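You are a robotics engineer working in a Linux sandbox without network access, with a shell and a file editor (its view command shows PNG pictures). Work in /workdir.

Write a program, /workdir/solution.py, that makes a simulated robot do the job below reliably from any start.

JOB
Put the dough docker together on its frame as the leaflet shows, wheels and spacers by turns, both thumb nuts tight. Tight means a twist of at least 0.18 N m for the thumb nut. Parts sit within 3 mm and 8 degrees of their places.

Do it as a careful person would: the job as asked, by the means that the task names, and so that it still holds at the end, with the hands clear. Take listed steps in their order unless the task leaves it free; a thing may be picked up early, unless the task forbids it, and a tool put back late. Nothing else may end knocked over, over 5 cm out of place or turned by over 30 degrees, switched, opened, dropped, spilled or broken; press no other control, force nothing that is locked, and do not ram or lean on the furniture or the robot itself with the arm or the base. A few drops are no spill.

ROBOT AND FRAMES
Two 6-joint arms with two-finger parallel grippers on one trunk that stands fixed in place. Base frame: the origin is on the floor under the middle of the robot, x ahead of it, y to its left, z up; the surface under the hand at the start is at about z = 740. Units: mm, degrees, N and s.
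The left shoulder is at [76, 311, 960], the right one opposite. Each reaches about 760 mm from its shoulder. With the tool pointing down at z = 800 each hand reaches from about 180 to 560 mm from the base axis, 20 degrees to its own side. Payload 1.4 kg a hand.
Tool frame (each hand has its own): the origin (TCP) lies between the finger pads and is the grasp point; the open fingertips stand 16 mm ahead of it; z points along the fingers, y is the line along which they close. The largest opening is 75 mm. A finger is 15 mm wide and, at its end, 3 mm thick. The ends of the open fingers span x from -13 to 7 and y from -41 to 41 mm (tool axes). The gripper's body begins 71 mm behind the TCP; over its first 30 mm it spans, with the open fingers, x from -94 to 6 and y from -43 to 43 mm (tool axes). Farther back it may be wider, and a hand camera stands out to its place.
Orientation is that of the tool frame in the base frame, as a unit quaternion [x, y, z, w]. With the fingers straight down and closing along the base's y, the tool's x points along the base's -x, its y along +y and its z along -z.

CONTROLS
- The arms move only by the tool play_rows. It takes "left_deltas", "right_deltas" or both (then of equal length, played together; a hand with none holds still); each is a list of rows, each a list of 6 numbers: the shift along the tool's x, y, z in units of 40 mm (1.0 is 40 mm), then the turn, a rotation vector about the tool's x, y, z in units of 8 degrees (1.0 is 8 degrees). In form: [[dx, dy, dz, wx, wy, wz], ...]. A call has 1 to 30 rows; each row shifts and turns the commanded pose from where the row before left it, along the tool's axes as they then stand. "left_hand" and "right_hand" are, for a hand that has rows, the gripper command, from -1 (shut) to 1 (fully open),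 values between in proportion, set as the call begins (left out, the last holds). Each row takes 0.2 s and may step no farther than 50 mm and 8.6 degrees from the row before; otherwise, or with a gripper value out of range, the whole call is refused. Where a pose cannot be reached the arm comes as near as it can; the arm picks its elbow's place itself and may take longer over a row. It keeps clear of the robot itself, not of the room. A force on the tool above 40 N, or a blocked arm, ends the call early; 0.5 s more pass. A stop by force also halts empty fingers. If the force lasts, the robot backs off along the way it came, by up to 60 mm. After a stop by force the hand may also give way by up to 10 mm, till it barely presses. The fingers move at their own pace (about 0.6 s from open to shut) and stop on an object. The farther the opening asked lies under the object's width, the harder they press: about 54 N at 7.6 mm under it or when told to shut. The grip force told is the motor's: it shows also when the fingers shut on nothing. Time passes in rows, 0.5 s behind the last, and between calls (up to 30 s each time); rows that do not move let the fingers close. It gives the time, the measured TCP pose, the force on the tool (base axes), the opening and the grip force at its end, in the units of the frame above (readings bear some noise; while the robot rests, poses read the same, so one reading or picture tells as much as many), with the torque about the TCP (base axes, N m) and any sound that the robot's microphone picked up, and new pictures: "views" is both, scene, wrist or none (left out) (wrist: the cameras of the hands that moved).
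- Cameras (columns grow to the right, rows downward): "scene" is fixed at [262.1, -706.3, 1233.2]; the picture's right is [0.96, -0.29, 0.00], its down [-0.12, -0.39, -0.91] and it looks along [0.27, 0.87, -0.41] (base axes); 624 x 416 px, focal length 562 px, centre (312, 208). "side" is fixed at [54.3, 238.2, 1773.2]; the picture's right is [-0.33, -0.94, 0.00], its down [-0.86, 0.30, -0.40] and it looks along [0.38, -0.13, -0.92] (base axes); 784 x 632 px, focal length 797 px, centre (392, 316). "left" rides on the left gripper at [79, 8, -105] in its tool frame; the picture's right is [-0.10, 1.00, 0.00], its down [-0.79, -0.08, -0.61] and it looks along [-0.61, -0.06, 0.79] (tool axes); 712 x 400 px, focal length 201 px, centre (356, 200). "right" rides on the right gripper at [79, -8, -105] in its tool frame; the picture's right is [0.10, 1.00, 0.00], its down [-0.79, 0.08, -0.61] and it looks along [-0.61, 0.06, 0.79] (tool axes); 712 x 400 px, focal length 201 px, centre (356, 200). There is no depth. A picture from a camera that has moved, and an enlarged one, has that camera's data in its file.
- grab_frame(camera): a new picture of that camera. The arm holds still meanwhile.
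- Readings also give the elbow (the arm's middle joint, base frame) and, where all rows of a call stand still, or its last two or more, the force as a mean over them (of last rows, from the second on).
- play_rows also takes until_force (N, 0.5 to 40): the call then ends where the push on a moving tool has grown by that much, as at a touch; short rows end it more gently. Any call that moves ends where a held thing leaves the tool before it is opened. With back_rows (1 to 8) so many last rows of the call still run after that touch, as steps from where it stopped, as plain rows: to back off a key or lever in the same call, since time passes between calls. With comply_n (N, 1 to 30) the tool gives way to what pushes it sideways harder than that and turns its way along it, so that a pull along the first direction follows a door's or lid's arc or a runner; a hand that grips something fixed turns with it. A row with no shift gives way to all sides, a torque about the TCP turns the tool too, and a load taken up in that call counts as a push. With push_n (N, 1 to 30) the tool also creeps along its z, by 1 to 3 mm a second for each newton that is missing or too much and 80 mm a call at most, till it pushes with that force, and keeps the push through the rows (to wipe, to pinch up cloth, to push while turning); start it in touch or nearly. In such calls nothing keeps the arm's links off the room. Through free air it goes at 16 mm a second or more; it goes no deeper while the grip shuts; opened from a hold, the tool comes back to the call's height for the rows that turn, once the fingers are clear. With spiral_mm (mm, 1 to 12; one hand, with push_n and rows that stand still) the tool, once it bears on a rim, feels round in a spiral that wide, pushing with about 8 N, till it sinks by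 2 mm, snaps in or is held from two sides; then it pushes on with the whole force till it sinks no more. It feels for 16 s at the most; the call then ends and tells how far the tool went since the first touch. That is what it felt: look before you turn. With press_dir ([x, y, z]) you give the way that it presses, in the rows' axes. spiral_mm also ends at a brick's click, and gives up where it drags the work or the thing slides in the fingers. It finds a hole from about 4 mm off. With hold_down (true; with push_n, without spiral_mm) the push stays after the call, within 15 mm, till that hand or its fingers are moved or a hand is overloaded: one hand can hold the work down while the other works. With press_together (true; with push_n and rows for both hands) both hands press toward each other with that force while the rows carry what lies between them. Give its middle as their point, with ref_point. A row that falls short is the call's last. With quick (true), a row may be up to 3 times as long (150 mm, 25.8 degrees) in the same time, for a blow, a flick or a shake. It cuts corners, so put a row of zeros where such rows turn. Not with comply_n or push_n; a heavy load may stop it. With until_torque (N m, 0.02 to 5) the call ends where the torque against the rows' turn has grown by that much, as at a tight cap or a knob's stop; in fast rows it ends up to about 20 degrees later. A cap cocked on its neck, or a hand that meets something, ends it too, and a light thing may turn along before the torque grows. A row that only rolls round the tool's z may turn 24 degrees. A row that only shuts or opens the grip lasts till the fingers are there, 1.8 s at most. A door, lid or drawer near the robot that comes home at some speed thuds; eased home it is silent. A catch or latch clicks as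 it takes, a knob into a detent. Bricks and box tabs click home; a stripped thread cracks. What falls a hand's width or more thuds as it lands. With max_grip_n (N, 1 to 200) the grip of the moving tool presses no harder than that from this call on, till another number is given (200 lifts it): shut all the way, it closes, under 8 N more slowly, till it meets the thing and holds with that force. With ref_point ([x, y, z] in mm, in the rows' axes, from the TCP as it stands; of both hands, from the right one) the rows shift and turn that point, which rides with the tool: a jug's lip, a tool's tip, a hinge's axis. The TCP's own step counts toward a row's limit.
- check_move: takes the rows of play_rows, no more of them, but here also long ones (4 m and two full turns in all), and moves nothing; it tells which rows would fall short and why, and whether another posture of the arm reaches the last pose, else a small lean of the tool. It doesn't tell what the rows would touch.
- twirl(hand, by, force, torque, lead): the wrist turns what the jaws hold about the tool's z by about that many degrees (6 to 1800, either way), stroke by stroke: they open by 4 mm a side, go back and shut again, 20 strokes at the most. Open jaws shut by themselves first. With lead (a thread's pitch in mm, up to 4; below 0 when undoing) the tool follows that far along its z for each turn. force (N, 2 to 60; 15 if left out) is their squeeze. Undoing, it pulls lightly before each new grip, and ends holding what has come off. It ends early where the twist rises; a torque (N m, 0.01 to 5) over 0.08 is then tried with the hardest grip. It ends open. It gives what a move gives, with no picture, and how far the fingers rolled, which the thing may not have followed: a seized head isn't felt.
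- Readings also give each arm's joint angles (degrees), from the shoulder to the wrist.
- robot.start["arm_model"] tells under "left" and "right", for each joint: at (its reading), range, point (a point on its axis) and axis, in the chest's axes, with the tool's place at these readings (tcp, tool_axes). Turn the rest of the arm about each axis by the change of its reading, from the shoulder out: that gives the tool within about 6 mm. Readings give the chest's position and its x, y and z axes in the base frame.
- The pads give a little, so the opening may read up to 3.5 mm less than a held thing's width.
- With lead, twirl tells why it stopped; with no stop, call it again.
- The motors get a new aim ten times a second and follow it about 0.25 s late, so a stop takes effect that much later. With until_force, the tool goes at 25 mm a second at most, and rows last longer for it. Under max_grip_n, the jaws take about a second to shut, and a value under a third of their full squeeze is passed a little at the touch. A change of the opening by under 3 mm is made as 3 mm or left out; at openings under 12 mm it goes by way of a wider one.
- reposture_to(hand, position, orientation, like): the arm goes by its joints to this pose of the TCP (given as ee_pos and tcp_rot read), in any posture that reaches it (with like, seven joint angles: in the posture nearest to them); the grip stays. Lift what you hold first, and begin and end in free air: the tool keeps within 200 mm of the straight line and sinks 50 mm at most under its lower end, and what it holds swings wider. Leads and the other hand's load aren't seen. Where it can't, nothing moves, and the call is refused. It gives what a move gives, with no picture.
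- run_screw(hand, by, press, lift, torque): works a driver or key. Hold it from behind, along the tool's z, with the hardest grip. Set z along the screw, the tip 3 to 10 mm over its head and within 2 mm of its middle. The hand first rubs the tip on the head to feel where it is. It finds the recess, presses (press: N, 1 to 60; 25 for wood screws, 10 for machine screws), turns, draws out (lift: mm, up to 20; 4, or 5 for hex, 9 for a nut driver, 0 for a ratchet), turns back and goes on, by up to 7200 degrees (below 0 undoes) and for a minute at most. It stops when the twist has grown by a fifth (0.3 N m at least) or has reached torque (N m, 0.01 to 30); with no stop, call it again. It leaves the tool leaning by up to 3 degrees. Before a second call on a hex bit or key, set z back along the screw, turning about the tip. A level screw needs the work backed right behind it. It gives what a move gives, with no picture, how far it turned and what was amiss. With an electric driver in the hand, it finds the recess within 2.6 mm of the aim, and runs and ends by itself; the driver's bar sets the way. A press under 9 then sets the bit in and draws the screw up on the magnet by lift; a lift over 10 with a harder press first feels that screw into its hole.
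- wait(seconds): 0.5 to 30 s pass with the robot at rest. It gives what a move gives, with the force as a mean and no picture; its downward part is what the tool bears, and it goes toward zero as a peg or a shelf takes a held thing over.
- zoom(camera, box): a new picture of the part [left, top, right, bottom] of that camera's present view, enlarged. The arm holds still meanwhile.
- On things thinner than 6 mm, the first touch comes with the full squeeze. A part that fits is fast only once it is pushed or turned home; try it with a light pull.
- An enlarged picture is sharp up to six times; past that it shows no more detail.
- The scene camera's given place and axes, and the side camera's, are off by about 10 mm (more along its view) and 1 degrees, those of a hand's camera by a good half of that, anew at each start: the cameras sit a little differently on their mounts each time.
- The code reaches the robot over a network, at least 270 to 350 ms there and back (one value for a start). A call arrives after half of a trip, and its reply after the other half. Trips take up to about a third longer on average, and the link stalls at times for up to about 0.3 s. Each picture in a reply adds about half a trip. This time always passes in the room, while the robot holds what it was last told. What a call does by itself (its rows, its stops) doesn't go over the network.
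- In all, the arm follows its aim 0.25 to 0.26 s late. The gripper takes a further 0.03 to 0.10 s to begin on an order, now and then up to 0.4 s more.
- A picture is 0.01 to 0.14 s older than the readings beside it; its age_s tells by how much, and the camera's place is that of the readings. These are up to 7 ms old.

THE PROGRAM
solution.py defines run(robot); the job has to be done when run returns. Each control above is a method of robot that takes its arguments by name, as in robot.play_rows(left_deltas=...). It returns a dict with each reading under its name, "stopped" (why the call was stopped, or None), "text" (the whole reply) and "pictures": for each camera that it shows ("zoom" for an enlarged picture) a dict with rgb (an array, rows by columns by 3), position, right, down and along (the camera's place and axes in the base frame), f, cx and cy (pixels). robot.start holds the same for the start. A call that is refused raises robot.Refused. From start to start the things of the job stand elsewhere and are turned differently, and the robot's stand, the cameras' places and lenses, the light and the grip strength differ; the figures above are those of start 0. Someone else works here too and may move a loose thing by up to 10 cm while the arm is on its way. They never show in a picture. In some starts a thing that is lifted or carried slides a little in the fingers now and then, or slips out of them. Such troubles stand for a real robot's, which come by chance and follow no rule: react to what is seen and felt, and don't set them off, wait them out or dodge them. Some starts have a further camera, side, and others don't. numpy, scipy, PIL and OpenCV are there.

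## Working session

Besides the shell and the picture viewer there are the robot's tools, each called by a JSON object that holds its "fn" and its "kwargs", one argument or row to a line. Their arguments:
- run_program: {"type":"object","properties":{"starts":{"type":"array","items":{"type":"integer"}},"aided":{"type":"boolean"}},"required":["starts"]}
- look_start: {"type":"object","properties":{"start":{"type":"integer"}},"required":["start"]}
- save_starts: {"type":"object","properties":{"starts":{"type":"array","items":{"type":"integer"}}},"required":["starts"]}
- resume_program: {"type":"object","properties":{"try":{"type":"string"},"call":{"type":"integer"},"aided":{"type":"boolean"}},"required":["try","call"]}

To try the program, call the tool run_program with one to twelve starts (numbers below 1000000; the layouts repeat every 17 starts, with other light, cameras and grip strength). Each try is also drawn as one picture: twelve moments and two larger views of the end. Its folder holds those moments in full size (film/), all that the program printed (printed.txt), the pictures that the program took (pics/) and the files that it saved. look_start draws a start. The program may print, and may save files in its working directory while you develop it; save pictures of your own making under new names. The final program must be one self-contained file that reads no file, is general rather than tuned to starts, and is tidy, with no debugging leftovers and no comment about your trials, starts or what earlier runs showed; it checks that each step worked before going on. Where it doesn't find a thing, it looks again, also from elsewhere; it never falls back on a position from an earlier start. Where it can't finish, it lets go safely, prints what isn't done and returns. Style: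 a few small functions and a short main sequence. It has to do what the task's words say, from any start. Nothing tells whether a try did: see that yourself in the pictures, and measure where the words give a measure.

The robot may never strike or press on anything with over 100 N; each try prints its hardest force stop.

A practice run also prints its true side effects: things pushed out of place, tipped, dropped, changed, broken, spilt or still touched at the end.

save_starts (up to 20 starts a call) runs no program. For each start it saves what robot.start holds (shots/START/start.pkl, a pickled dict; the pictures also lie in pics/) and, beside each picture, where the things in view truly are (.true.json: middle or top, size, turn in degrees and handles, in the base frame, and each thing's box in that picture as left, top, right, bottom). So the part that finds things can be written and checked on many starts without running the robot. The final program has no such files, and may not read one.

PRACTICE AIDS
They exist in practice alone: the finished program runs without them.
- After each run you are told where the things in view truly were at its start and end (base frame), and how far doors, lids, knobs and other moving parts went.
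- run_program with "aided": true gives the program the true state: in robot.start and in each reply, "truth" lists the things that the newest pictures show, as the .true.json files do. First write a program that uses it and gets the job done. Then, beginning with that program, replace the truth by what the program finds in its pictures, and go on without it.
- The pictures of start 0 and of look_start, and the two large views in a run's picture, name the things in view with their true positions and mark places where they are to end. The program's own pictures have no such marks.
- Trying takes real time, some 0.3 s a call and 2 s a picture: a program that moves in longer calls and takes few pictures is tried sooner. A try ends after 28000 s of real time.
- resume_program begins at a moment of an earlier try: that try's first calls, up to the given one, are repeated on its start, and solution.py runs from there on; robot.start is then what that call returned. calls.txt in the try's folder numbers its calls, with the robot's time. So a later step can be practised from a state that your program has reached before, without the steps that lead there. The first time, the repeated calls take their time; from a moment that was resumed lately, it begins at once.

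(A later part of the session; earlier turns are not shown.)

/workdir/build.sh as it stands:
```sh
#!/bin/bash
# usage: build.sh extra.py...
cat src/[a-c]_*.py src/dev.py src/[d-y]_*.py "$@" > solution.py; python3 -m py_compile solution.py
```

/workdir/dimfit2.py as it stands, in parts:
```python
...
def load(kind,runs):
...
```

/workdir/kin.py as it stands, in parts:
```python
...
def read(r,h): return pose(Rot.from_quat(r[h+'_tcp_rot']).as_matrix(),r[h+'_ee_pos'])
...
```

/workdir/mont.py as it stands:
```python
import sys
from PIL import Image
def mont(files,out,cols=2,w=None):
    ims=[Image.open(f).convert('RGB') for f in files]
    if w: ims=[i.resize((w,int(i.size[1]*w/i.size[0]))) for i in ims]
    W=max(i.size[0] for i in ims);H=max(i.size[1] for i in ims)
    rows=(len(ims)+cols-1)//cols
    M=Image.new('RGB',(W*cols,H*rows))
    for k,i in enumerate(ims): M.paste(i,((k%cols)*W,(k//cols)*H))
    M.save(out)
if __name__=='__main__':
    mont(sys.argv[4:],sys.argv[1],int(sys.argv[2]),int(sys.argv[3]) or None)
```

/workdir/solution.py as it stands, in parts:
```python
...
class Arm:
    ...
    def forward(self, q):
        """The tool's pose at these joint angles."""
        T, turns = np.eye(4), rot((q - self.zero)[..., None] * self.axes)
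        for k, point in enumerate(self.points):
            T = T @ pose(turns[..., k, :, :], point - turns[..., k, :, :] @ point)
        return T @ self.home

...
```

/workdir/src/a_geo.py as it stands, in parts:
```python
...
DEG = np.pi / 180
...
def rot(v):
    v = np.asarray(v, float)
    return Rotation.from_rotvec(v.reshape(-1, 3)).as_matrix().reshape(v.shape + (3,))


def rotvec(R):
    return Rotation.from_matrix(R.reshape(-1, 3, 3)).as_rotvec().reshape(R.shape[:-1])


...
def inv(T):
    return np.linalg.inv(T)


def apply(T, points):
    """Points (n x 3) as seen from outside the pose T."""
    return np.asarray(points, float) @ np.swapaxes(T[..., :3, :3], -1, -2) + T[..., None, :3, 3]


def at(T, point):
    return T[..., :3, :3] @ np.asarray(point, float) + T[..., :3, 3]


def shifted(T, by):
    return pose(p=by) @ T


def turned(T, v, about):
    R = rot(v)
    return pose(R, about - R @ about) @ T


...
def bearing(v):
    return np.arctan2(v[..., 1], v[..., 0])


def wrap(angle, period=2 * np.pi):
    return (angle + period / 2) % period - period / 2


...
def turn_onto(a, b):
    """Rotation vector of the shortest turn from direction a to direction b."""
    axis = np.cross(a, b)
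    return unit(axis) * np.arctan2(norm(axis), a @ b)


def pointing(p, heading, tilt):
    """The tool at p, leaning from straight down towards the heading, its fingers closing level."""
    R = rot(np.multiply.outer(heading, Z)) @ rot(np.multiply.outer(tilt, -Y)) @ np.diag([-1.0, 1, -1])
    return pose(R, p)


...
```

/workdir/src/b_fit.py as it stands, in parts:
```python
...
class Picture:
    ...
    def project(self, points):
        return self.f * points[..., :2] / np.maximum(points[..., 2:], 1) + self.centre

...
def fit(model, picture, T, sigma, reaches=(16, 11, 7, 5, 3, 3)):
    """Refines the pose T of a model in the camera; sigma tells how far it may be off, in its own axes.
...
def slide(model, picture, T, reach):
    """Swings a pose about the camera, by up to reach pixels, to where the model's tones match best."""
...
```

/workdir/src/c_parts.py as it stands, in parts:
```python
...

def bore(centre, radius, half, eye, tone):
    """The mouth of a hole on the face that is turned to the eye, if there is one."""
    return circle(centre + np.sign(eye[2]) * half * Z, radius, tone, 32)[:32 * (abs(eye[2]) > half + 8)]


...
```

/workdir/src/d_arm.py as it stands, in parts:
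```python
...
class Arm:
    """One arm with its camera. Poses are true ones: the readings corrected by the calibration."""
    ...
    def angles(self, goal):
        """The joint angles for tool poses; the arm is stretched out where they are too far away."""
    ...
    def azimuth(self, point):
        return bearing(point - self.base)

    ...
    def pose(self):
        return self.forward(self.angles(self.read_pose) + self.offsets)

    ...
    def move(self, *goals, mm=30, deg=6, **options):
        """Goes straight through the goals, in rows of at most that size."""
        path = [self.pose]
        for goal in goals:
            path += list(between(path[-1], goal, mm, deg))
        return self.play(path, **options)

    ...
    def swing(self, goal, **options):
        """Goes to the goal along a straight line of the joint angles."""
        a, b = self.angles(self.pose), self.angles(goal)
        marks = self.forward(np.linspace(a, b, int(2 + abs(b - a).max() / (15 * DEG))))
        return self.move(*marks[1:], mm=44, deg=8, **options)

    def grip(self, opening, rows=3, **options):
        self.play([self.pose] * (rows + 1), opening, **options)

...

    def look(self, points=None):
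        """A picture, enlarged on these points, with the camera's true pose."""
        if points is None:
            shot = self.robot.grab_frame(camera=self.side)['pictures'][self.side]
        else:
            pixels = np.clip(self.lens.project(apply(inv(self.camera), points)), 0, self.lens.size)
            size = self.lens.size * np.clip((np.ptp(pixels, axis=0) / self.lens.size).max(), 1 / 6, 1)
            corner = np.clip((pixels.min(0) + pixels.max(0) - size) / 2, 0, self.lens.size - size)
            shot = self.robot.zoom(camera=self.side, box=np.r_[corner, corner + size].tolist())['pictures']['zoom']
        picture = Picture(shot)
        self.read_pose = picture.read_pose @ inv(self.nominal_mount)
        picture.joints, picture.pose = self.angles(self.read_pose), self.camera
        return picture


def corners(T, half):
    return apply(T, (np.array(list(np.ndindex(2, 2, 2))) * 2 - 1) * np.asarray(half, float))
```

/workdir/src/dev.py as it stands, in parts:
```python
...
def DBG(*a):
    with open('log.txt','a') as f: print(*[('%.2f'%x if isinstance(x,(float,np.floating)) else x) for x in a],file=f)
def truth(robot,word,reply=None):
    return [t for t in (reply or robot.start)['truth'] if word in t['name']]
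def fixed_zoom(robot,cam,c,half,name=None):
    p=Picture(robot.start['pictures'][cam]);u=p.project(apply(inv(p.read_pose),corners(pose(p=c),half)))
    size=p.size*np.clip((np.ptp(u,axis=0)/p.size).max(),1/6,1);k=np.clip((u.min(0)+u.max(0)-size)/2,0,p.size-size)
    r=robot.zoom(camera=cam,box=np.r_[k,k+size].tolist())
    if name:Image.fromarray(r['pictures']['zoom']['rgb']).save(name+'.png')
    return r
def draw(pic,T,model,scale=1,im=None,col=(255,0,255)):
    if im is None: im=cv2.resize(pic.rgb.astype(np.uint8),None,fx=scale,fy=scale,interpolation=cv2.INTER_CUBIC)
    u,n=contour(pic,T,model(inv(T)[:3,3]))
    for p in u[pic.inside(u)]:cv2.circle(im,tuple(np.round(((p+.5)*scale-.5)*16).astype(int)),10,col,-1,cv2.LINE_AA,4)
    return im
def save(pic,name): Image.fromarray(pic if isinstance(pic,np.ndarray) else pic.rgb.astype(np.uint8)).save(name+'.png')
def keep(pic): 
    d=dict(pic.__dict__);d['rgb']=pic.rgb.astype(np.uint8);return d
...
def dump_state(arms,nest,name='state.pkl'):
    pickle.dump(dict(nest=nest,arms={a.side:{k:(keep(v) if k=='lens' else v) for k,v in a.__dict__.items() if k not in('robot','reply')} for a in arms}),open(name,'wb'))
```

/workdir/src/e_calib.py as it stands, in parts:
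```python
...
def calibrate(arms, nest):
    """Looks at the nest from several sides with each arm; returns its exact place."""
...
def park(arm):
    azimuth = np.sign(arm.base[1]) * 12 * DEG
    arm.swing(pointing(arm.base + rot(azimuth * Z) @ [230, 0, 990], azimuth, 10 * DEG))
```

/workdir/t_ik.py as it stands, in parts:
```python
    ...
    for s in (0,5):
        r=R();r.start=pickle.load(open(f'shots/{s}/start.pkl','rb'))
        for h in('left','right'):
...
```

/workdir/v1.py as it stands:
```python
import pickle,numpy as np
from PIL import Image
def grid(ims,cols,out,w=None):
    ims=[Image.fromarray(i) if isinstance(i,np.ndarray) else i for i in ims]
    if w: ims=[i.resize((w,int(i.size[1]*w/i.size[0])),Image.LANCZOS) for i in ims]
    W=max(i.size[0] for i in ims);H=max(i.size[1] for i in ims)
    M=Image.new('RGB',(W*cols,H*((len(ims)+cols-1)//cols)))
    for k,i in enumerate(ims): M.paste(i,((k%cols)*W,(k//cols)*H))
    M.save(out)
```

View /workdir/a.png

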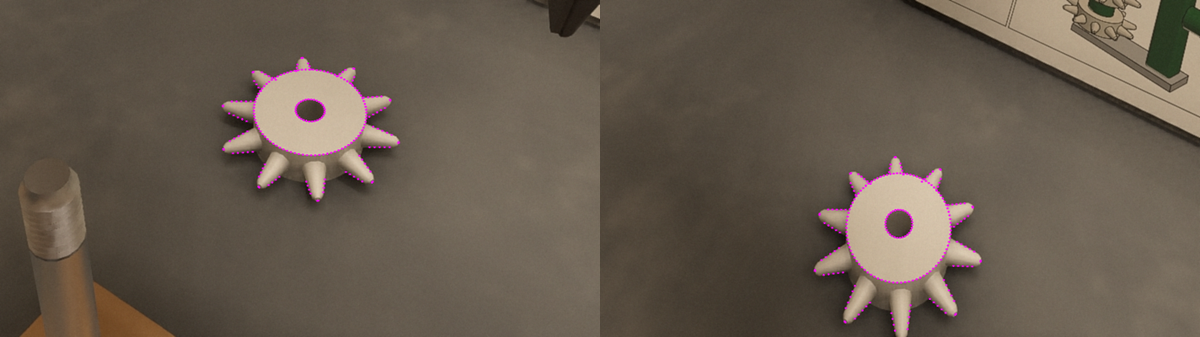

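```bash
cd /workdir
python3 - <<'E'
s=open('src/c_parts.py').read()
a=s.index("D=dict(");b=s.index("def bore(")
s=s[:a]+"""D=dict(wheel=dict(hub=16.98,half=5.98,hole=4.41,r0=3.15,r1=1.68,tip=25.83),
 spacer=dict(r=9.44,half=6,hole=4.43),
 nut=dict(r=14.1,half=5.47,rho=1.8,d=0.89,c=0.29,hole=4.23,boss=8.76,low=9.1),
 plate=dict(a=38.7,b=12.7,half=2.3,hole=4.8,y=25.95,rho=0,top=2.37),
 handle=dict(w=9.12,half=45.1,rho=2.6,r=11.3,neck=7.75,x0=17.9,x1=34.1,end=118.6,er=5.2,z=0,hole=4.5))


"""+s[b:]
open('src/c_parts.py','w').write(s)
s=open('src/d_arm.py').read()
a=s.index("    def look(");b=s.index("def corners(")
s=s[:a]+'''    def look(self, points=None):
        """A picture, enlarged on these points, with the camera's true pose; it waits for the arm to rest."""
        box = np.r_[0, 0, self.lens.size]
        if points is not None:
            pixels = np.clip(self.lens.project(apply(inv(self.camera), points)), 0, self.lens.size)
            size = self.lens.size * np.clip((np.ptp(pixels, axis=0) / self.lens.size).max(), 1 / 6, 1)
            corner = np.clip((pixels.min(0) + pixels.max(0) - size) / 2, 0, self.lens.size - size)
            box = np.r_[corner, corner + size]
        for _ in range(4):
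            picture = Picture(self.robot.zoom(camera=self.side, box=box.tolist())['pictures']['zoom'])
            before, self.read_pose = self.read_pose, picture.read_pose @ inv(self.nominal_mount)
            if norm(before[:3, 3] - self.read_pose[:3, 3]) < 1:
                break
        picture.joints, picture.pose = self.angles(self.read_pose), self.camera
        return picture


'''+s[b:]
open('src/d_arm.py','w').write(s)
E
cat > exp6.py <<'E'
PICS=[]
def locate(arm,model,P,doubt,size,phases=(0,),name=None,sig=(.05,.05,.3)):
    p=arm.look(corners(pose(p=P[:3,3]),[size+doubt,size+doubt,10]));best=(0,None)
    for ph in phases:
        T=inv(p.pose)@P@pose(rot(ph*DEG*Z))
        T=slide(model,p,T,p.f*doubt/T[2,3])
        for rs in((20,14,9),(9,5,3,3)):T,sh,_=fit(model,p,T,[8,8,8,*sig],rs)
        if sh>=best[0]:best=(sh,T)
    if name:save(draw(p,best[1],model)[::-1,::-1].copy(),name);PICS.append(dict(name=name,pic=keep(p),T=best[1]))
    return p.pose@best[1],best[0]
def low_corner(t): return 5*np.sin(t)+13.5*np.cos(t)
def run(robot):
    F=np.array(truth(robot,'frame')[0]['centre'])
    l,a=arms=[Arm(robot,h) for h in('left','right')]
    for b in arms:park(b)
    nest=calibrate([a],pose(p=[F[0],F[1],759]));dump_state(arms,nest);off=nest[:3,3]-np.r_[F[:2],759]
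    tip=at(nest,[0,26,107]);t=38*DEG
    for n,(word,model,size,phases) in enumerate((('wheel',wheel_outline,28,(0,12,24)),('spacer',spacer_outline,10,(0,)))):
        c=min((np.array(x['centre']) for x in truth(robot,word)),key=lambda c:norm(c-[400,-150,746]))+off
        az=a.azimuth(c);a.swing(pointing(c+[0,0,170],az,t),opening=2*size+12);a.move(pointing(c+[0,0,50],az,t))
        P,sh=locate(a,model,pose(p=c),15,size,phases,f'{word}0');DBG(word,P[:3,3],sh)
        h=az+(wrap(bearing(P[:3,0])-az,36*DEG) if n==0 else 0)   # a spike along the heading: gaps to both sides
        G=pointing(P[:3,3]+rot(h*Z)@[-6,0,low_corner(t)-6],h,t)  # tips on the table
        a.move(shifted(G,20*Z));a.move(shifted(G,12*Z))
        P,sh=locate(a,model,P,5,size,name=f'{word}1');DBG(word,P[:3,3],sh)
        G=pointing(P[:3,3]+rot(h*Z)@[-6,0,low_corner(t)-6],h,t)
        a.move(shifted(G,6*Z));cmd=a.pose[2,3]-G[2,3]
        for i in range(9 if n==0 else 0):
            a.move(shifted(a.pose,-1.5*Z));cmd-=1.5;DBG('touch cmd',cmd,'z',a.pose[2,3]-G[2,3],a.reply['right_ft_force'])
        if n==0:a.move(shifted(G,20*Z));a.move(shifted(G,8*Z))
        a.move(shifted(G,1.2*Z),mm=3);DBG('at',a.pose[:3,3]-G[:3,3])
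        fixed_zoom(robot,'scene',P[:3,3],35,f'{word}s0')
        a.grip(0,6,max_grip_n=25);DBG('width',a.opening,a.reply['right_grasp_force'])
        fixed_zoom(robot,'scene',P[:3,3],35,f'{word}s1')
        held=inv(a.pose)@P
        a.move(shifted(a.pose,40*Z),mm=15)
        W,sh=locate(a,model,a.pose@held,5,size,(0,-8,8) if n==0 else (0,),f'{word}2',(.1,.1,.3));DBG('in hand',sh,W[:3,3]-(a.pose@held)[:3,3],np.degrees(rotvec(inv(W)[:3,:3]@(a.pose@held)[:3,:3])),a.opening)
        held=inv(a.pose)@W;a.move(shifted(a.pose,130*Z))
        az=a.azimuth(tip);R=pointing(tip,az,t)@held;R=turned(R,turn_onto(R[:3,2],Z),R[:3,3])
        goal=lambda up,d=(0,0,0):pose(R[:3,:3],tip+rot(az*Z)@np.array(d)+[0,0,6+up])@inv(held)
        a.swing(goal(30));a.move(goal(14))
        W,sh=locate(a,model,a.pose@held,4,size,name=f'{word}3');DBG('hover',sh,W[:3,3]-(a.pose@held)[:3,3]);
        PICS.append(dict(name='studs',pic=keep(a.look(corners(shifted(nest,90*Z),[10,35,25])))))
        for k,d in enumerate([(0,0,0),(1.5,0,0),(0,1.5,0),(-1.5,0,0),(0,-1.5,0),(2.5,0,0),(0,2.5,0),(-2.5,0,0),(0,-2.5,0),(0,0,0)]):
            a.move(goal(14,d));a.move(goal(7,d));a.move(goal(3,d))
            e=lambda:rot(-az*Z)@((a.pose@held)[:3,3]-tip-6*Z)
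            e0=e();f0=a.reply['right_ft_force']
            ok=a.move(goal(-8,d),mm=1.5,until_force=6)
            DBG('try',d,'from',e0,'to',e(),'f',f0,a.reply['right_ft_force'],a.reply['stopped'])
            fixed_zoom(robot,'scene',tip-25*Z,45,f'{word}t{k}')
            W,sh=locate(a,model,a.pose@held,4,size,name=f'{word}u{k}',sig=(.1,.1,.3));DBG('   slip',sh,rot(-az*Z)@(W[:3,3]-(a.pose@held)[:3,3]),np.degrees(rot(-az*Z)@turn_onto((a.pose@held)[:3,2],W[:3,2])))
            if k<9:a.move(shifted(a.pose,22*Z),mm=3)
        ok=a.move(goal(-45),mm=3,until_force=8);DBG('deep',e(),a.reply['right_ft_force'],a.reply['stopped']);fixed_zoom(robot,'scene',tip-45*Z,55,f'{word}d0')
        a.grip(a.opening+10,4);fixed_zoom(robot,'scene',tip-45*Z,55,f'{word}d1')
        a.move(shifted(a.pose,70*Z),mm=10)
    park(a);pickle.dump(PICS,open('log.pkl','wb'))
E
./build.sh exp6.py
```

```text
(no output)
```

{"fn": "run_program", "kwargs": {
  "starts": [1,13],
  "aided": true
}}

```text
start 1: the program ran to its end; ended at 307 s after 223 calls; force stops 0; side effects: docker frame tipped; picture: runs/008_start1/film.png
truly, at the start (base frame, mm): spiked wheel middle [381.0, -155.0, 746.0], turned 104.0 degrees; spacer ring middle [433.0, -5.0, 746.0], turned 70.0 degrees; spiked wheel middle [629.0, -4.0, 746.0], turned 73.0 degrees; spacer ring middle [304.0, -47.0, 746.0], turned 149.0 degrees; spiked wheel middle [477.0, -257.0, 746.0], turned 18.0 degrees; spacer ring middle [624.0, 259.0, 746.0], turned 94.0 degrees; spiked wheel middle [563.0, -255.0, 746.0], turned 71.0 degrees; docker handle middle [526.0, 334.0, 763.0], turned -111.0 degrees; side plate middle [391.0, 314.0, 761.0], turned -102.0 degrees; thumb nut middle [320.0, 237.0, 752.0], turned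 -128.0 degrees; thumb nut middle [434.0, 254.0, 757.0], turned 144.0 degrees; dough docker frame middle [507.0, -60.0, 810.0], turned -90.0 degrees; parts board middle [430.0, 255.0, 762.0], turned -102.0 degrees; mozzarella slice middle [460.0, -398.0, 754.0], turned -30.0 degrees; black olive middle [526.0, -398.0, 757.0], turned 7.0 degrees; mozzarella slice middle [457.0, -462.0, 754.0], turned 30.0 degrees
truly, at the end (base frame, mm): spiked wheel middle [577.0, -3.0, 746.0], turned -173.0 degrees; spacer ring middle [433.0, -5.0, 746.0], turned 70.0 degrees; spiked wheel middle [672.0, 8.0, 746.0], turned -63.0 degrees; spacer ring middle [501.0, -29.0, 764.0], turned -178.0 degrees; spiked wheel middle [477.0, -257.0, 746.0], turned 18.0 degrees; spacer ring middle [624.0, 259.0, 746.0], turned 94.0 degrees; spiked wheel middle [563.0, -255.0, 746.0], turned 71.0 degrees; docker handle middle [526.0, 334.0, 763.0], turned -111.0 degrees; side plate middle [391.0, 314.0, 761.0], turned -102.0 degrees; thumb nut middle [320.0, 237.0, 752.0], turned -128.0 degrees; thumb nut middle [434.0, 254.0, 757.0], turned 144.0 degrees; parts board middle [430.0, 255.0, 762.0], turned -102.0 degrees; mozzarella slice middle [460.0, -398.0, 754.0], turned -30.0 degrees; mozzarella slice middle [457.0, -462.0, 754.0], turned 30.0 degrees; black olive middle [526.0, -398.0, 757.0], turned 7.0 degrees; mushroom cap middle [523.0, -462.0, 756.0], turned 67.0 degrees

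start 13: the program ran to its end; ended at 291 s after 217 calls; force stops 0; side effects: none; picture: runs/008_start13/film.png
truly, at the start (base frame, mm): spiked wheel middle [402.0, -178.0, 746.0], turned -32.0 degrees; spacer ring middle [523.0, 383.0, 746.0], turned -99.0 degrees; spiked wheel middle [605.0, -85.0, 746.0], turned -175.0 degrees; spacer ring middle [435.0, -28.0, 746.0], turned 176.0 degrees; spiked wheel middle [531.0, -294.0, 746.0], turned 91.0 degrees; spacer ring middle [634.0, 28.0, 746.0], turned -44.0 degrees; spiked wheel middle [568.0, -199.0, 746.0], turned 14.0 degrees; docker handle middle [647.0, 93.0, 755.0], turned 57.0 degrees; side plate middle [479.0, 274.0, 761.0], turned -89.0 degrees; thumb nut middle [413.0, 67.0, 747.0], turned -131.0 degrees; thumb nut middle [535.0, 146.0, 757.0], turned -92.0 degrees; dough docker frame middle [507.0, -60.0, 810.0], turned -90.0 degrees; mozzarella slice middle [460.0, -398.0, 754.0], turned -30.0 degrees; parts board middle [530.0, 226.0, 762.0], turned -89.0 degrees; black olive middle [526.0, -398.0, 757.0], turned 7.0 degrees; mozzarella slice middle [457.0, -462.0, 754.0], turned 30.0 degrees
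truly, at the end (base frame, mm): spiked wheel middle [507.0, -33.0, 768.0], turned -9.0 degrees; spacer ring middle [523.0, 383.0, 746.0], turned -99.0 degrees; spiked wheel middle [605.0, -85.0, 746.0], turned -175.0 degrees; spacer ring middle [507.0, -34.0, 780.0], turned -84.0 degrees; spiked wheel middle [531.0, -294.0, 746.0], turned 91.0 degrees; spacer ring middle [634.0, 28.0, 746.0], turned -44.0 degrees; spiked wheel middle [568.0, -199.0, 746.0], turned 14.0 degrees; docker handle middle [647.0, 93.0, 755.0], turned 57.0 degrees; side plate middle [479.0, 274.0, 761.0], turned -89.0 degrees; thumb nut middle [413.0, 67.0, 747.0], turned -131.0 degrees; thumb nut middle [535.0, 146.0, 757.0], turned -92.0 degrees; mozzarella slice middle [460.0, -398.0, 754.0], turned -30.0 degrees; mozzarella slice middle [457.0, -462.0, 754.0], turned 30.0 degrees; black olive middle [526.0, -398.0, 757.0], turned 7.0 degrees; mushroom cap middle [523.0, -462.0, 756.0], turned 67.0 degrees; parts board middle [530.0, 226.0, 762.0], turned -89.0 degrees
```

```bash
cd /workdir && for s in 13 1; do echo == $s; grep -v calib runs/008_start$s/log.txt | sed 's/  */ /g; s/stopped.*//' | cut -c1-170; done
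```

```text
== 13
wheel [ 412.48 -182.1 746.3 ] 0.84
wheel [ 412.54 -181.6 745.65] 0.79
touch cmd 3.47 z 3.80 [0.2, -0.1, 0.6]
touch cmd 1.97 z 2.29 [0.9, -0.3, 3.1]
touch cmd 0.47 z 0.79 [0.5, -0.6, 1.4]
touch cmd -1.03 z 0.85 [0.6, 0.0, 2.6]
touch cmd -2.53 z 0.63 [-2.4, -1.7, 6.0]
touch cmd -4.03 z 0.56 [-3.0, -1.7, 7.6]
touch cmd -5.53 z 0.44 [-5.9, -2.6, 10.2]
touch cmd -7.03 z 0.28 [-6.6, -4.0, 12.8]
touch cmd -8.53 z 0.20 [-7.0, -2.9, 13.3]
at [4.8 0.78 5.76]
width 31.40 24.70
in hand 0.70 [ 2.96 1.11 -0.23] [-0.19 -0.22 -0.65] 31.40
hover 0.43 [ 0.3 0.2 -0.12]
try (0, 0, 0) from [-0.15 -0.02 2.71] to [-0.32 0.66 -7.52] f [0.7, -0.6, 1.4] [0.3, 0.0, 0.2] None
 slip 0.51 [-0.47 -0.05 0.12] [-0.12 -0.01 -0. ]
try (1.5, 0, 0) from [-0.01 0.17 3.27] to [-1.32 0.62 1.05] f [1.6, 0.4, 1.5] [-0.1, -0.9, -1.2] 
 slip 0.48 [-0.03 -0.06 -0. ] [-0.25 -0.21 0. ]
try (0, 1.5, 0) from [0.03 2.27 2.98] to [6.54 2.37 2.58] f [3.8, 2.8, 0.6] [0.6, 0.3, 0.5] 
 slip 0.51 [ 0.02 -0.03 -0.03] [-0.12 -0.2 -0. ]
try (-1.5, 0, 0) from [-0.57 0.74 6.52] to [-0.22 1. 1.5 ] f [-0.2, 0.0, 1.1] [-2.4, -1.5, 0.4] 
 slip 0.46 [ 0.01 -0.01 -0.04] [-0.06 -0.22 -0. ]
try (0, -1.5, 0) from [ 0.53 -3.03 4.75] to [ -0.75 -1.72 -10.41] f [0.1, -0.1, 0.6] [-0.7, -0.9, 0.4] None
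 slip 0.17 [5.82 1.3 2.28] [-1.65 -0.07 0.02]
try (2.5, 0, 0) from [2.96 0.21 7.16] to [ 8.36 -0.73 1.68] f [0.6, -0.7, 0.6] [-0.4, -0.1, 3.2] None
 slip 0.48 [ 0.61 0.03 -0.2 ] [-0.05 -0.43 -0. ]
try (0, 2.5, 0) from [-0.48 3.2 4.48] to [3.65 3.1 1.54] f [-3.7, -3.4, -1.2] [-1.2, -0.2, 1.0] None
 slip 0.48 [-0.13 -0.03 -0. ] [-0.13 -0.35 -0. ]
try (-2.5, 0, 0) from [-2.16 0.36 7.22] to [-1.75 -1.09 -4.96] f [3.0, 1.7, 0.6] [0.7, 0.3, -0.6] None
 slip 0.49 [-0.2 -0.03 0.01] [-0.17 -0.43 -0. ]
try (0, -2.5, 0) from [-0.29 -1.69 4.19] to [ 5.69 -3.13 1.67] f [-0.6, -0.4, 1.0] [0.3, 0.4, 1.6] None
 slip 0.51 [-0.23 -0.02 0.01] [-0.12 -0.44 -0. ]
try (0, 0, 0) from [-0.51 0.98 0.92] to [3.97 0.31 1.23] f [-3.8, -1.3, -0.7] [0.1, 0.0, 1.5] None
 slip 0.49 [-0.14 -0.03 -0.02] [-0.17 -0.49 -0. ]
deep [ 5.97 -2.9 -10.6 ] [0.4, -0.4, 0.1] 
spacer [447.68 -31.71 746.98] 0.99
spacer [447.28 -31.74 747.17] 0.97
at [0.69 0.75 1.57]
width 17.40 22.90
in hand 0.75 [-0.07 -0.11 -0.59] [ 0.1 -0.18 0.07] 17.40
hover 0.69 [ 0.15 0.12 -0.07]
try (0, 0, 0) from [-0.08 -0.1 2.63] to [-0.19 -0.28 -8.72] f [0.3, -0.4, 0.9] [3.1, 1.0, 0.6] None
 slip 0.66 [ 0.17 0.01 -0.06] [-0.05 -0.01 0. ]
try (1.5, 0, 0) from [ 3.23 -0.47 7.18] to [ 6.37 -0.18 1.42] f [-0.8, 0.5, 1.4] [0.4, -0.6, 2.5] None
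 slip 0.73 [ 0.22 0.02 -0.07] [-0.06 0.03 -0. ]
try (0, 1.5, 0) from [1.37 0.86 8.71] to [-0.31 0.85 5.53] f [0.3, -1.2, 1.0] [-0.9, -0.7, -0.2] 
 slip 0.70 [ 0.19 0. -0.07] [-0.15 0.07 -0. ]
try (-1.5, 0, 0) from [-2.21 0.4 2.53] to [ 0.44 -1.26 -6.13] f [-0.1, -0.4, 0.8] [-1.0, -0.3, 0.6] None
 slip 0.72 [ 0.15 0.02 -0.05] [-0.14 0.04 -0. ]
try (0, -1.5, 0) from [-0.53 -2.17 6.51] to [ 0.23 -2.04 -6.34] f [-1.9, 0.0, -0.3] [0.8, 0.5, 0.3] None
 slip 0.73 [ 0.19 0.02 -0.07] [-0.17 0.06 -0. ]
try (2.5, 0, 0) from [4.2 0.01 6.9 ] to [ 8.11 -0.21 1.61] f [2.5, 1.6, 0.8] [0.7, 0.9, 2.4] None
 slip 0.68 [ 0.17 0.02 -0.05] [-0.12 0.05 -0. ]
try (0, 2.5, 0) from [-0.42 3.08 3.87] to [4.19 2.91 1.19] f [-2.2, -1.6, 1.5] [-1.0, -0.4, 2.7] None
 slip 0.70 [ 0.17 0.01 -0.05] [-0.17 0.07 -0. ]
try (-2.5, 0, 0) from [-3.66 0.47 3.99] to [ 0.72 -0.49 0.64] f [-3.7, -1.6, -0.5] [-0.2, -0.3, 1.5] None
 slip 0.70 [ 0.12 0.01 -0.04] [-0.18 0.08 -0. ]
try (0, -2.5, 0) from [-0.09 -3.04 5.64] to [ 5.74 -2.7 1.49] f [-0.7, 0.3, -0.4] [1.6, -0.1, 3.9] None
 slip 0.70 [ 0.13 0. -0.04] [-0.29 0.09 -0.01]
try (0, 0, 0) from [-0.38 -0.12 4.78] to [ 1.07 1.02 -3.47] f [1.2, 0.3, 0.2] [0.0, 0.6, 0.9] None
 slip 0.71 [ 0.14 0.01 -0.05] [-0.25 0.11 -0. ]
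deep [13.27 -1.31 -9.66] [-3.1, -1.4, 1.7] 
== 1
wheel [ 373.11 -160.79 746.63] 0.84
wheel [ 373.54 -162.19 746.65] 0.81
touch cmd 4.99 z 5.11 [-0.3, 0.1, 0.6]
touch cmd 3.49 z 3.53 [0.0, 0.1, 0.7]
touch cmd 1.99 z 1.86 [0.9, 0.6, 0.6]
touch cmd 0.49 z 0.59 [-1.1, 1.2, 2.6]
touch cmd -1.01 z 0.28 [-3.4, -0.5, 5.8]
touch cmd -2.51 z 0.29 [-2.6, -0.6, 6.4]
touch cmd -4.01 z -0.11 [-6.0, -2.8, 12.1]
touch cmd -5.51 z -0.30 [-7.3, -0.9, 13.3]
touch cmd -7.01 z -0.50 [-8.1, -3.4, 17.3]
at [4.82 2.19 6.48]
width 31.40 24.90
in hand 0.56 [3.48 1.56 0.01] [ 0.25 -0.07 0.37] 31.40
hover 0.56 [ 0.59 0.45 -0.26]
try (0, 0, 0) from [-0.33 -0.92 1.57] to [-0.27 0.13 -8.48] f [-5.0, -2.1, -1.4] [0.4, -0.4, 1.3] None
 slip 0.56 [ 0.66 0.07 -0.23] [ 0.15 -0.08 -0. ]
try (1.5, 0, 0) from [ 2.5 -0.78 6.81] to [3.41 0.6 1.84] f [0.5, 0.8, 1.2] [0.0, 0.0, 0.4] 
 slip 0.58 [ 0.23 0.03 -0.1 ] [ 0.02 -0.02 0. ]
try (0, 1.5, 0) from [-0.24 1.69 5.36] to [5.76 1.97 2.28] f [0.1, -1.1, 0.4] [-0.4, 0.2, -0.2] 
 slip 0.56 [ 0.72 0.08 -0.25] [ 0.12 -0.09 0. ]
try (-1.5, 0, 0) from [-1.15 -0.65 7.02] to [-1.28 -0.87 -7.99] f [0.1, 0.1, 0.8] [1.2, 0.5, 0.4] None
 slip 0.54 [ 0.55 0.09 -0.21] [ 0.2 -0.05 0. ]
try (0, -1.5, 0) from [ 0.49 -1.47 6.52] to [ 0.75 -1.88 1.64] f [0.0, 0.0, 0.9] [-0.1, 0.3, 0.2] 
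 slip 0.59 [ 0.32 0.02 -0.13] [ 0.01 -0.05 0. ]
try (2.5, 0, 0) from [2.93 0.08 2.26] to [ 8.63 -0.42 1.41] f [0.2, -0.2, 0.5] [-1.3, 0.3, 2.4] None
 slip 0.54 [ 0.57 0.04 -0.2 ] [ 0.03 -0.09 0. ]
try (0, 2.5, 0) from [0.22 2.96 6.05] to [3.97 1.81 1.52] f [-5.3, -3.4, -0.8] [1.5, 1.1, 0.9] 
 slip 0.55 [ 0.46 0.03 -0.17] [ 0.08 -0.06 0. ]
try (-2.5, 0, 0) from [-2.64 -0.49 6.73] to [-1.45 0.48 -5.72] f [-2.8, -1.6, -0.4] [-1.7, 0.1, 0.2] None
 slip 0.58 [ 0.7 0.06 -0.26] [ 0.13 -0.08 0. ]
try (0, -2.5, 0) from [ 1.29 -2.75 6.41] to [ 5.56 -3.02 1.09] f [4.5, 3.1, 0.3] [0.0, 0.3, 2.5] None
 slip 0.55 [ 0.56 0.05 -0.2 ] [ 0.06 -0.09 0. ]
try (0, 0, 0) from [2.07 0.1 9.12] to [ 6.16 -0.74 0.7 ] f [0.4, 0.2, 1.0] [1.5, 0.1, 3.1] None
 slip 0.55 [ 0.62 0.06 -0.22] [ 0.1 -0.09 0. ]
deep [34.84 -9.99 -0.14] [0.3, -2.4, 7.5] None
spacer [297.93 -52.3 747.06] 0.99
spacer [296.71 -52.07 747.44] 0.94
at [0.47 1.39 2.79]
width 17.40 25.20
in hand 0.73 [-0.57 0.48 0.23] [-0.03 0.13 -0.56] 17.40
hover 0.67 [-0.07 -0.07 0.04]
try (0, 0, 0) from [ 1.16 -1.24 4.14] to [-1.51 1.88 -9.61] f [2.0, 1.5, 1.3] [0.1, -0.2, 0.8] None
 slip 0.71 [-0.11 -0.02 0.05] [-0.03 -0.06 -0. ]
try (1.5, 0, 0) from [ 1.78 -1.02 5.63] to [ 0.42 -1.16 -7.5 ] f [1.3, 1.4, 1.3] [-1.7, -0.7, 0.7] None
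 slip 0.70 [-0.11 -0.02 0.03] [-0.1 0.02 0. ]
try (0, 1.5, 0) from [0.35 1.39 2.75] to [-0.17 1.98 -7.11] f [2.2, 1.0, 2.0] [0.2, -0.2, 0.0] None
 slip 0.70 [-0.1 -0.02 0.04] [-0.04 -0.11 -0. ]
try (-1.5, 0, 0) from [-1.61 0.56 4.75] to [-1.71 -1.37 -8.61] f [-2.6, -0.2, 0.7] [-0.6, -0.8, 0.5] None
 slip 0.73 [-0.07 -0.01 0.01] [-0.07 0.01 0. ]
try (0, -1.5, 0) from [ 1.03 -0.96 5.04] to [-0.74 -3.04 -7.9 ] f [0.5, -0.3, 2.4] [-3.5, -1.4, 0.4] None
 slip 0.70 [-0.1 -0.02 0.03] [-0.08 0.01 0. ]
try (2.5, 0, 0) from [ 1.59 -0.49 5.15] to [ 1.67 -0.38 -8.8 ] f [0.9, 0.1, 1.6] [-0.7, -0.5, 0.2] None
 slip 0.71 [-0.11 -0.02 0.04] [-0.03 -0.08 -0. ]
try (0, 2.5, 0) from [0.94 2.65 7.01] to [-0.03 3.72 -6.81] f [-2.7, -0.4, 0.6] [3.6, 2.0, 0.0] None
 slip 0.71 [-0.07 -0.01 0.03] [-0.06 -0.08 -0. ]
try (-2.5, 0, 0) from [-2.96 -0.48 6.05] to [-2.8 -0.04 -8.21] f [-1.2, -0.7, 0.3] [-0.3, 0.2, 0.5] None
 slip 0.71 [-0.11 -0.02 0.04] [-0.1 -0.07 -0. ]
try (0, -2.5, 0) from [-1.02 -1.13 3.74] to [ 1.04 -4.82 -7.52] f [-1.9, -2.0, 1.8] [-0.5, -1.0, 0.5] None
 slip 0.68 [-0.08 -0.01 0.03] [-0.07 -0.1 -0. ]
try (0, 0, 0) from [0.13 0.06 5.04] to [-2.22 0.65 -8.3 ] f [5.1, 2.3, -0.6] [-0.6, 0.1, -0.2] None
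 slip 0.73 [-0.08 -0.01 0.02] [-0.1 0.02 0. ]
deep [ 1.35 1.85 -43.44] [0.6, 0.9, 0.0] None
```

```bash
cd /workdir && d=runs/008_start13; python3 mont.py a.png 4 450 $d/wheel1.png $d/wheels1.png $d/wheel2.png $d/wheel3.png $d/wheelt0.png $d/wheelt5.png $d/wheelt6.png $d/wheeld0.png $d/spacers1.png $d/spacer3.png $d/spacert0.png $d/spacerd1.png
```

```text
(no output)
```

View /workdir/a.png

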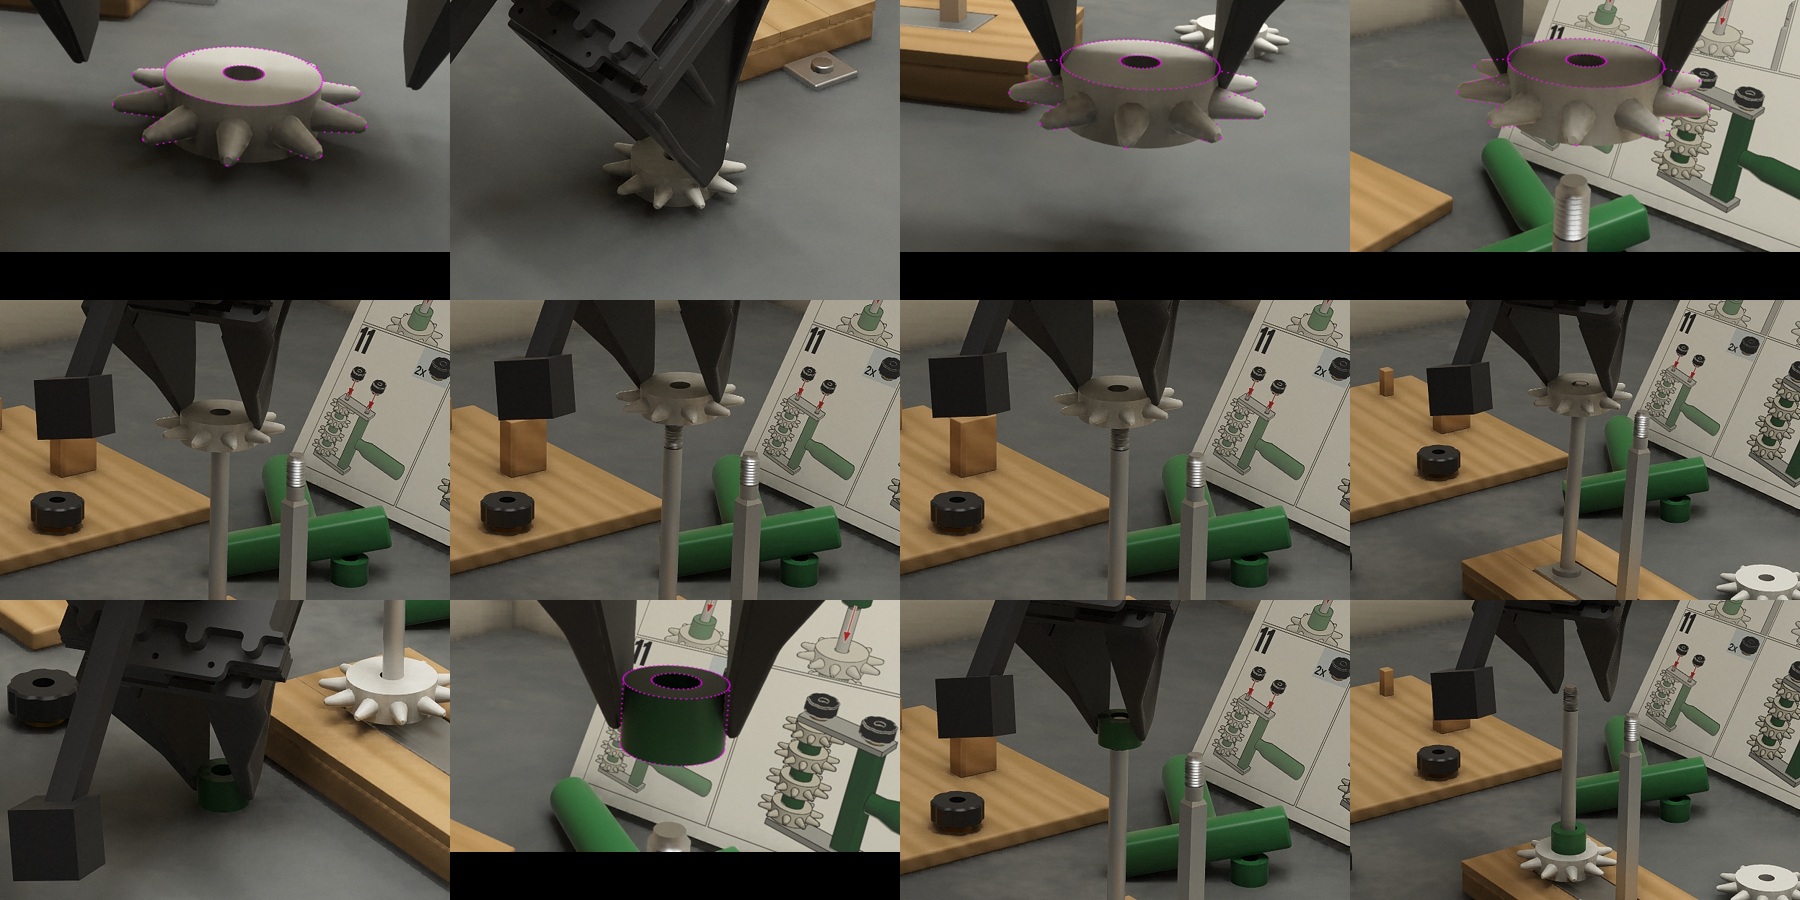

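```bash
cd /workdir
cat > t2.py <<'E'
from solution import *
class R: pass
for s in (0,5):
    r=R();r.start=pickle.load(open(f'shots/{s}/start.pkl','rb'));a=Arm(r,'right')
    log=pickle.load(open(f'runs/006_start{s}/log.pkl','rb'));t=np.array([l[0] for l in log])
    C=np.array([l[1] for l in log]);M=a.forward(np.array([l[2] for l in log]))
    for g in '01':
        m=np.char.endswith(t,g);c=C[m];Mm=M[m];Rz=rot(-(30 if g=='0' else 16)*DEG*Z)
        def sim(x,soft):
            b,c0=x[:6],x[6:12];e=np.zeros(6);out=[];prev=c[0]
            for q in c:
                d=np.degrees(q-prev);prev=q
                e=np.clip(e+d*soft,-abs(b),abs(b));out.append(q-(e+c0)*DEG)
            P=a.forward(np.array(out));return np.c_[(Mm-P)[:,:3,3]@Rz.T,np.degrees(rotvec(Mm[:,:3,:3]@np.swapaxes(P[:,:3,:3],1,2)))*4][3:]
        for soft in(1,.7,.5):
            f=least_squares(lambda x:sim(x,soft).ravel(),np.r_[np.ones(6)*.2,np.zeros(6)])
            e=sim(f.x,soft);print(s,g,soft,f.x,e.std(0),'ac',[round(np.corrcoef(e[1:,k],e[:-1,k])[0,1],2) for k in range(3)])
E
python3 t2.py | sed 's/np.float64//g'
```

```text
0 0 1 [ 0.11  0.32  0.08  0.03  0.12  0.19  0.06  0.03 -0.04 -0.23  0.03 -0.05] [0.72 0.59 1.15 0.79 0.8  0.52] ac [(0.12), (0.23), (0.2)]
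0 0 0.7 [ 0.12  0.31  0.1   0.03  0.12  0.19  0.06  0.03 -0.04 -0.23  0.03 -0.05] [0.72 0.58 1.14 0.77 0.77 0.53] ac [(0.15), (0.17), (0.17)]
0 0 0.5 [ 0.13  0.26  0.12  0.07  0.16  0.18  0.06  0.04 -0.05 -0.24  0.03 -0.05] [0.74 0.59 1.26 0.76 0.8  0.56] ac [(0.23), (0.18), (0.08)]
0 1 1 [ 0.1   0.27  0.14  0.07  0.13  0.18  0.14 -0.15  0.31 -0.43  0.07  0.06] [0.81 0.56 0.83 0.55 0.75 0.6 ] ac [(0.34), (0.32), (0.62)]
0 1 0.7 [ 0.11  0.25  0.14  0.08  0.12  0.19  0.14 -0.16  0.3  -0.42  0.07  0.06] [0.78 0.54 0.8  0.56 0.73 0.61] ac [(0.33), (0.28), (0.53)]
0 1 0.5 [ 0.12  0.23  0.14  0.09  0.12  0.19  0.14 -0.17  0.3  -0.42  0.07  0.06] [0.81 0.52 0.86 0.56 0.77 0.61] ac [(0.28), (0.21), (0.39)]
5 0 1 [ 0.13  0.32  0.05  0.07  0.16  0.2  -0.11  0.18 -0.34  0.14 -0.1  -0.  ] [0.82 0.72 1.07 0.65 0.83 0.52] ac [(0.28), (0.29), (0.14)]
5 0 0.7 [ 0.15  0.3   0.07  0.07  0.18  0.2  -0.11  0.18 -0.34  0.14 -0.1  -0.01] [0.82 0.71 1.09 0.64 0.86 0.54] ac [(0.31), (0.32), (0.16)]
5 0 0.5 [ 0.14  0.26  0.1   0.07  0.19  0.19 -0.11  0.19 -0.35  0.14 -0.1  -0.01] [0.85 0.69 1.25 0.64 0.9  0.54] ac [(0.39), (0.32), (0.17)]
5 1 1 [ 0.12  0.21  0.12  0.07  0.14  0.19 -0.09 -0.01 -0.19  0.11 -0.01  0.04] [0.76 0.64 0.82 0.49 0.68 0.63] ac [(0.28), (0.44), (0.49)]
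5 1 0.7 [ 0.12  0.22  0.11  0.07  0.14  0.19 -0.1  -0.02 -0.19  0.11 -0.01  0.04] [0.78 0.63 0.82 0.49 0.7  0.63] ac [(0.22), (0.46), (0.44)]
5 1 0.5 [ 0.11  0.2   0.1   0.09  0.13  0.18 -0.1  -0.02 -0.19  0.11 -0.01  0.03] [0.81 0.63 0.85 0.5  0.75 0.64] ac [(0.18), (0.48), (0.29)]
```

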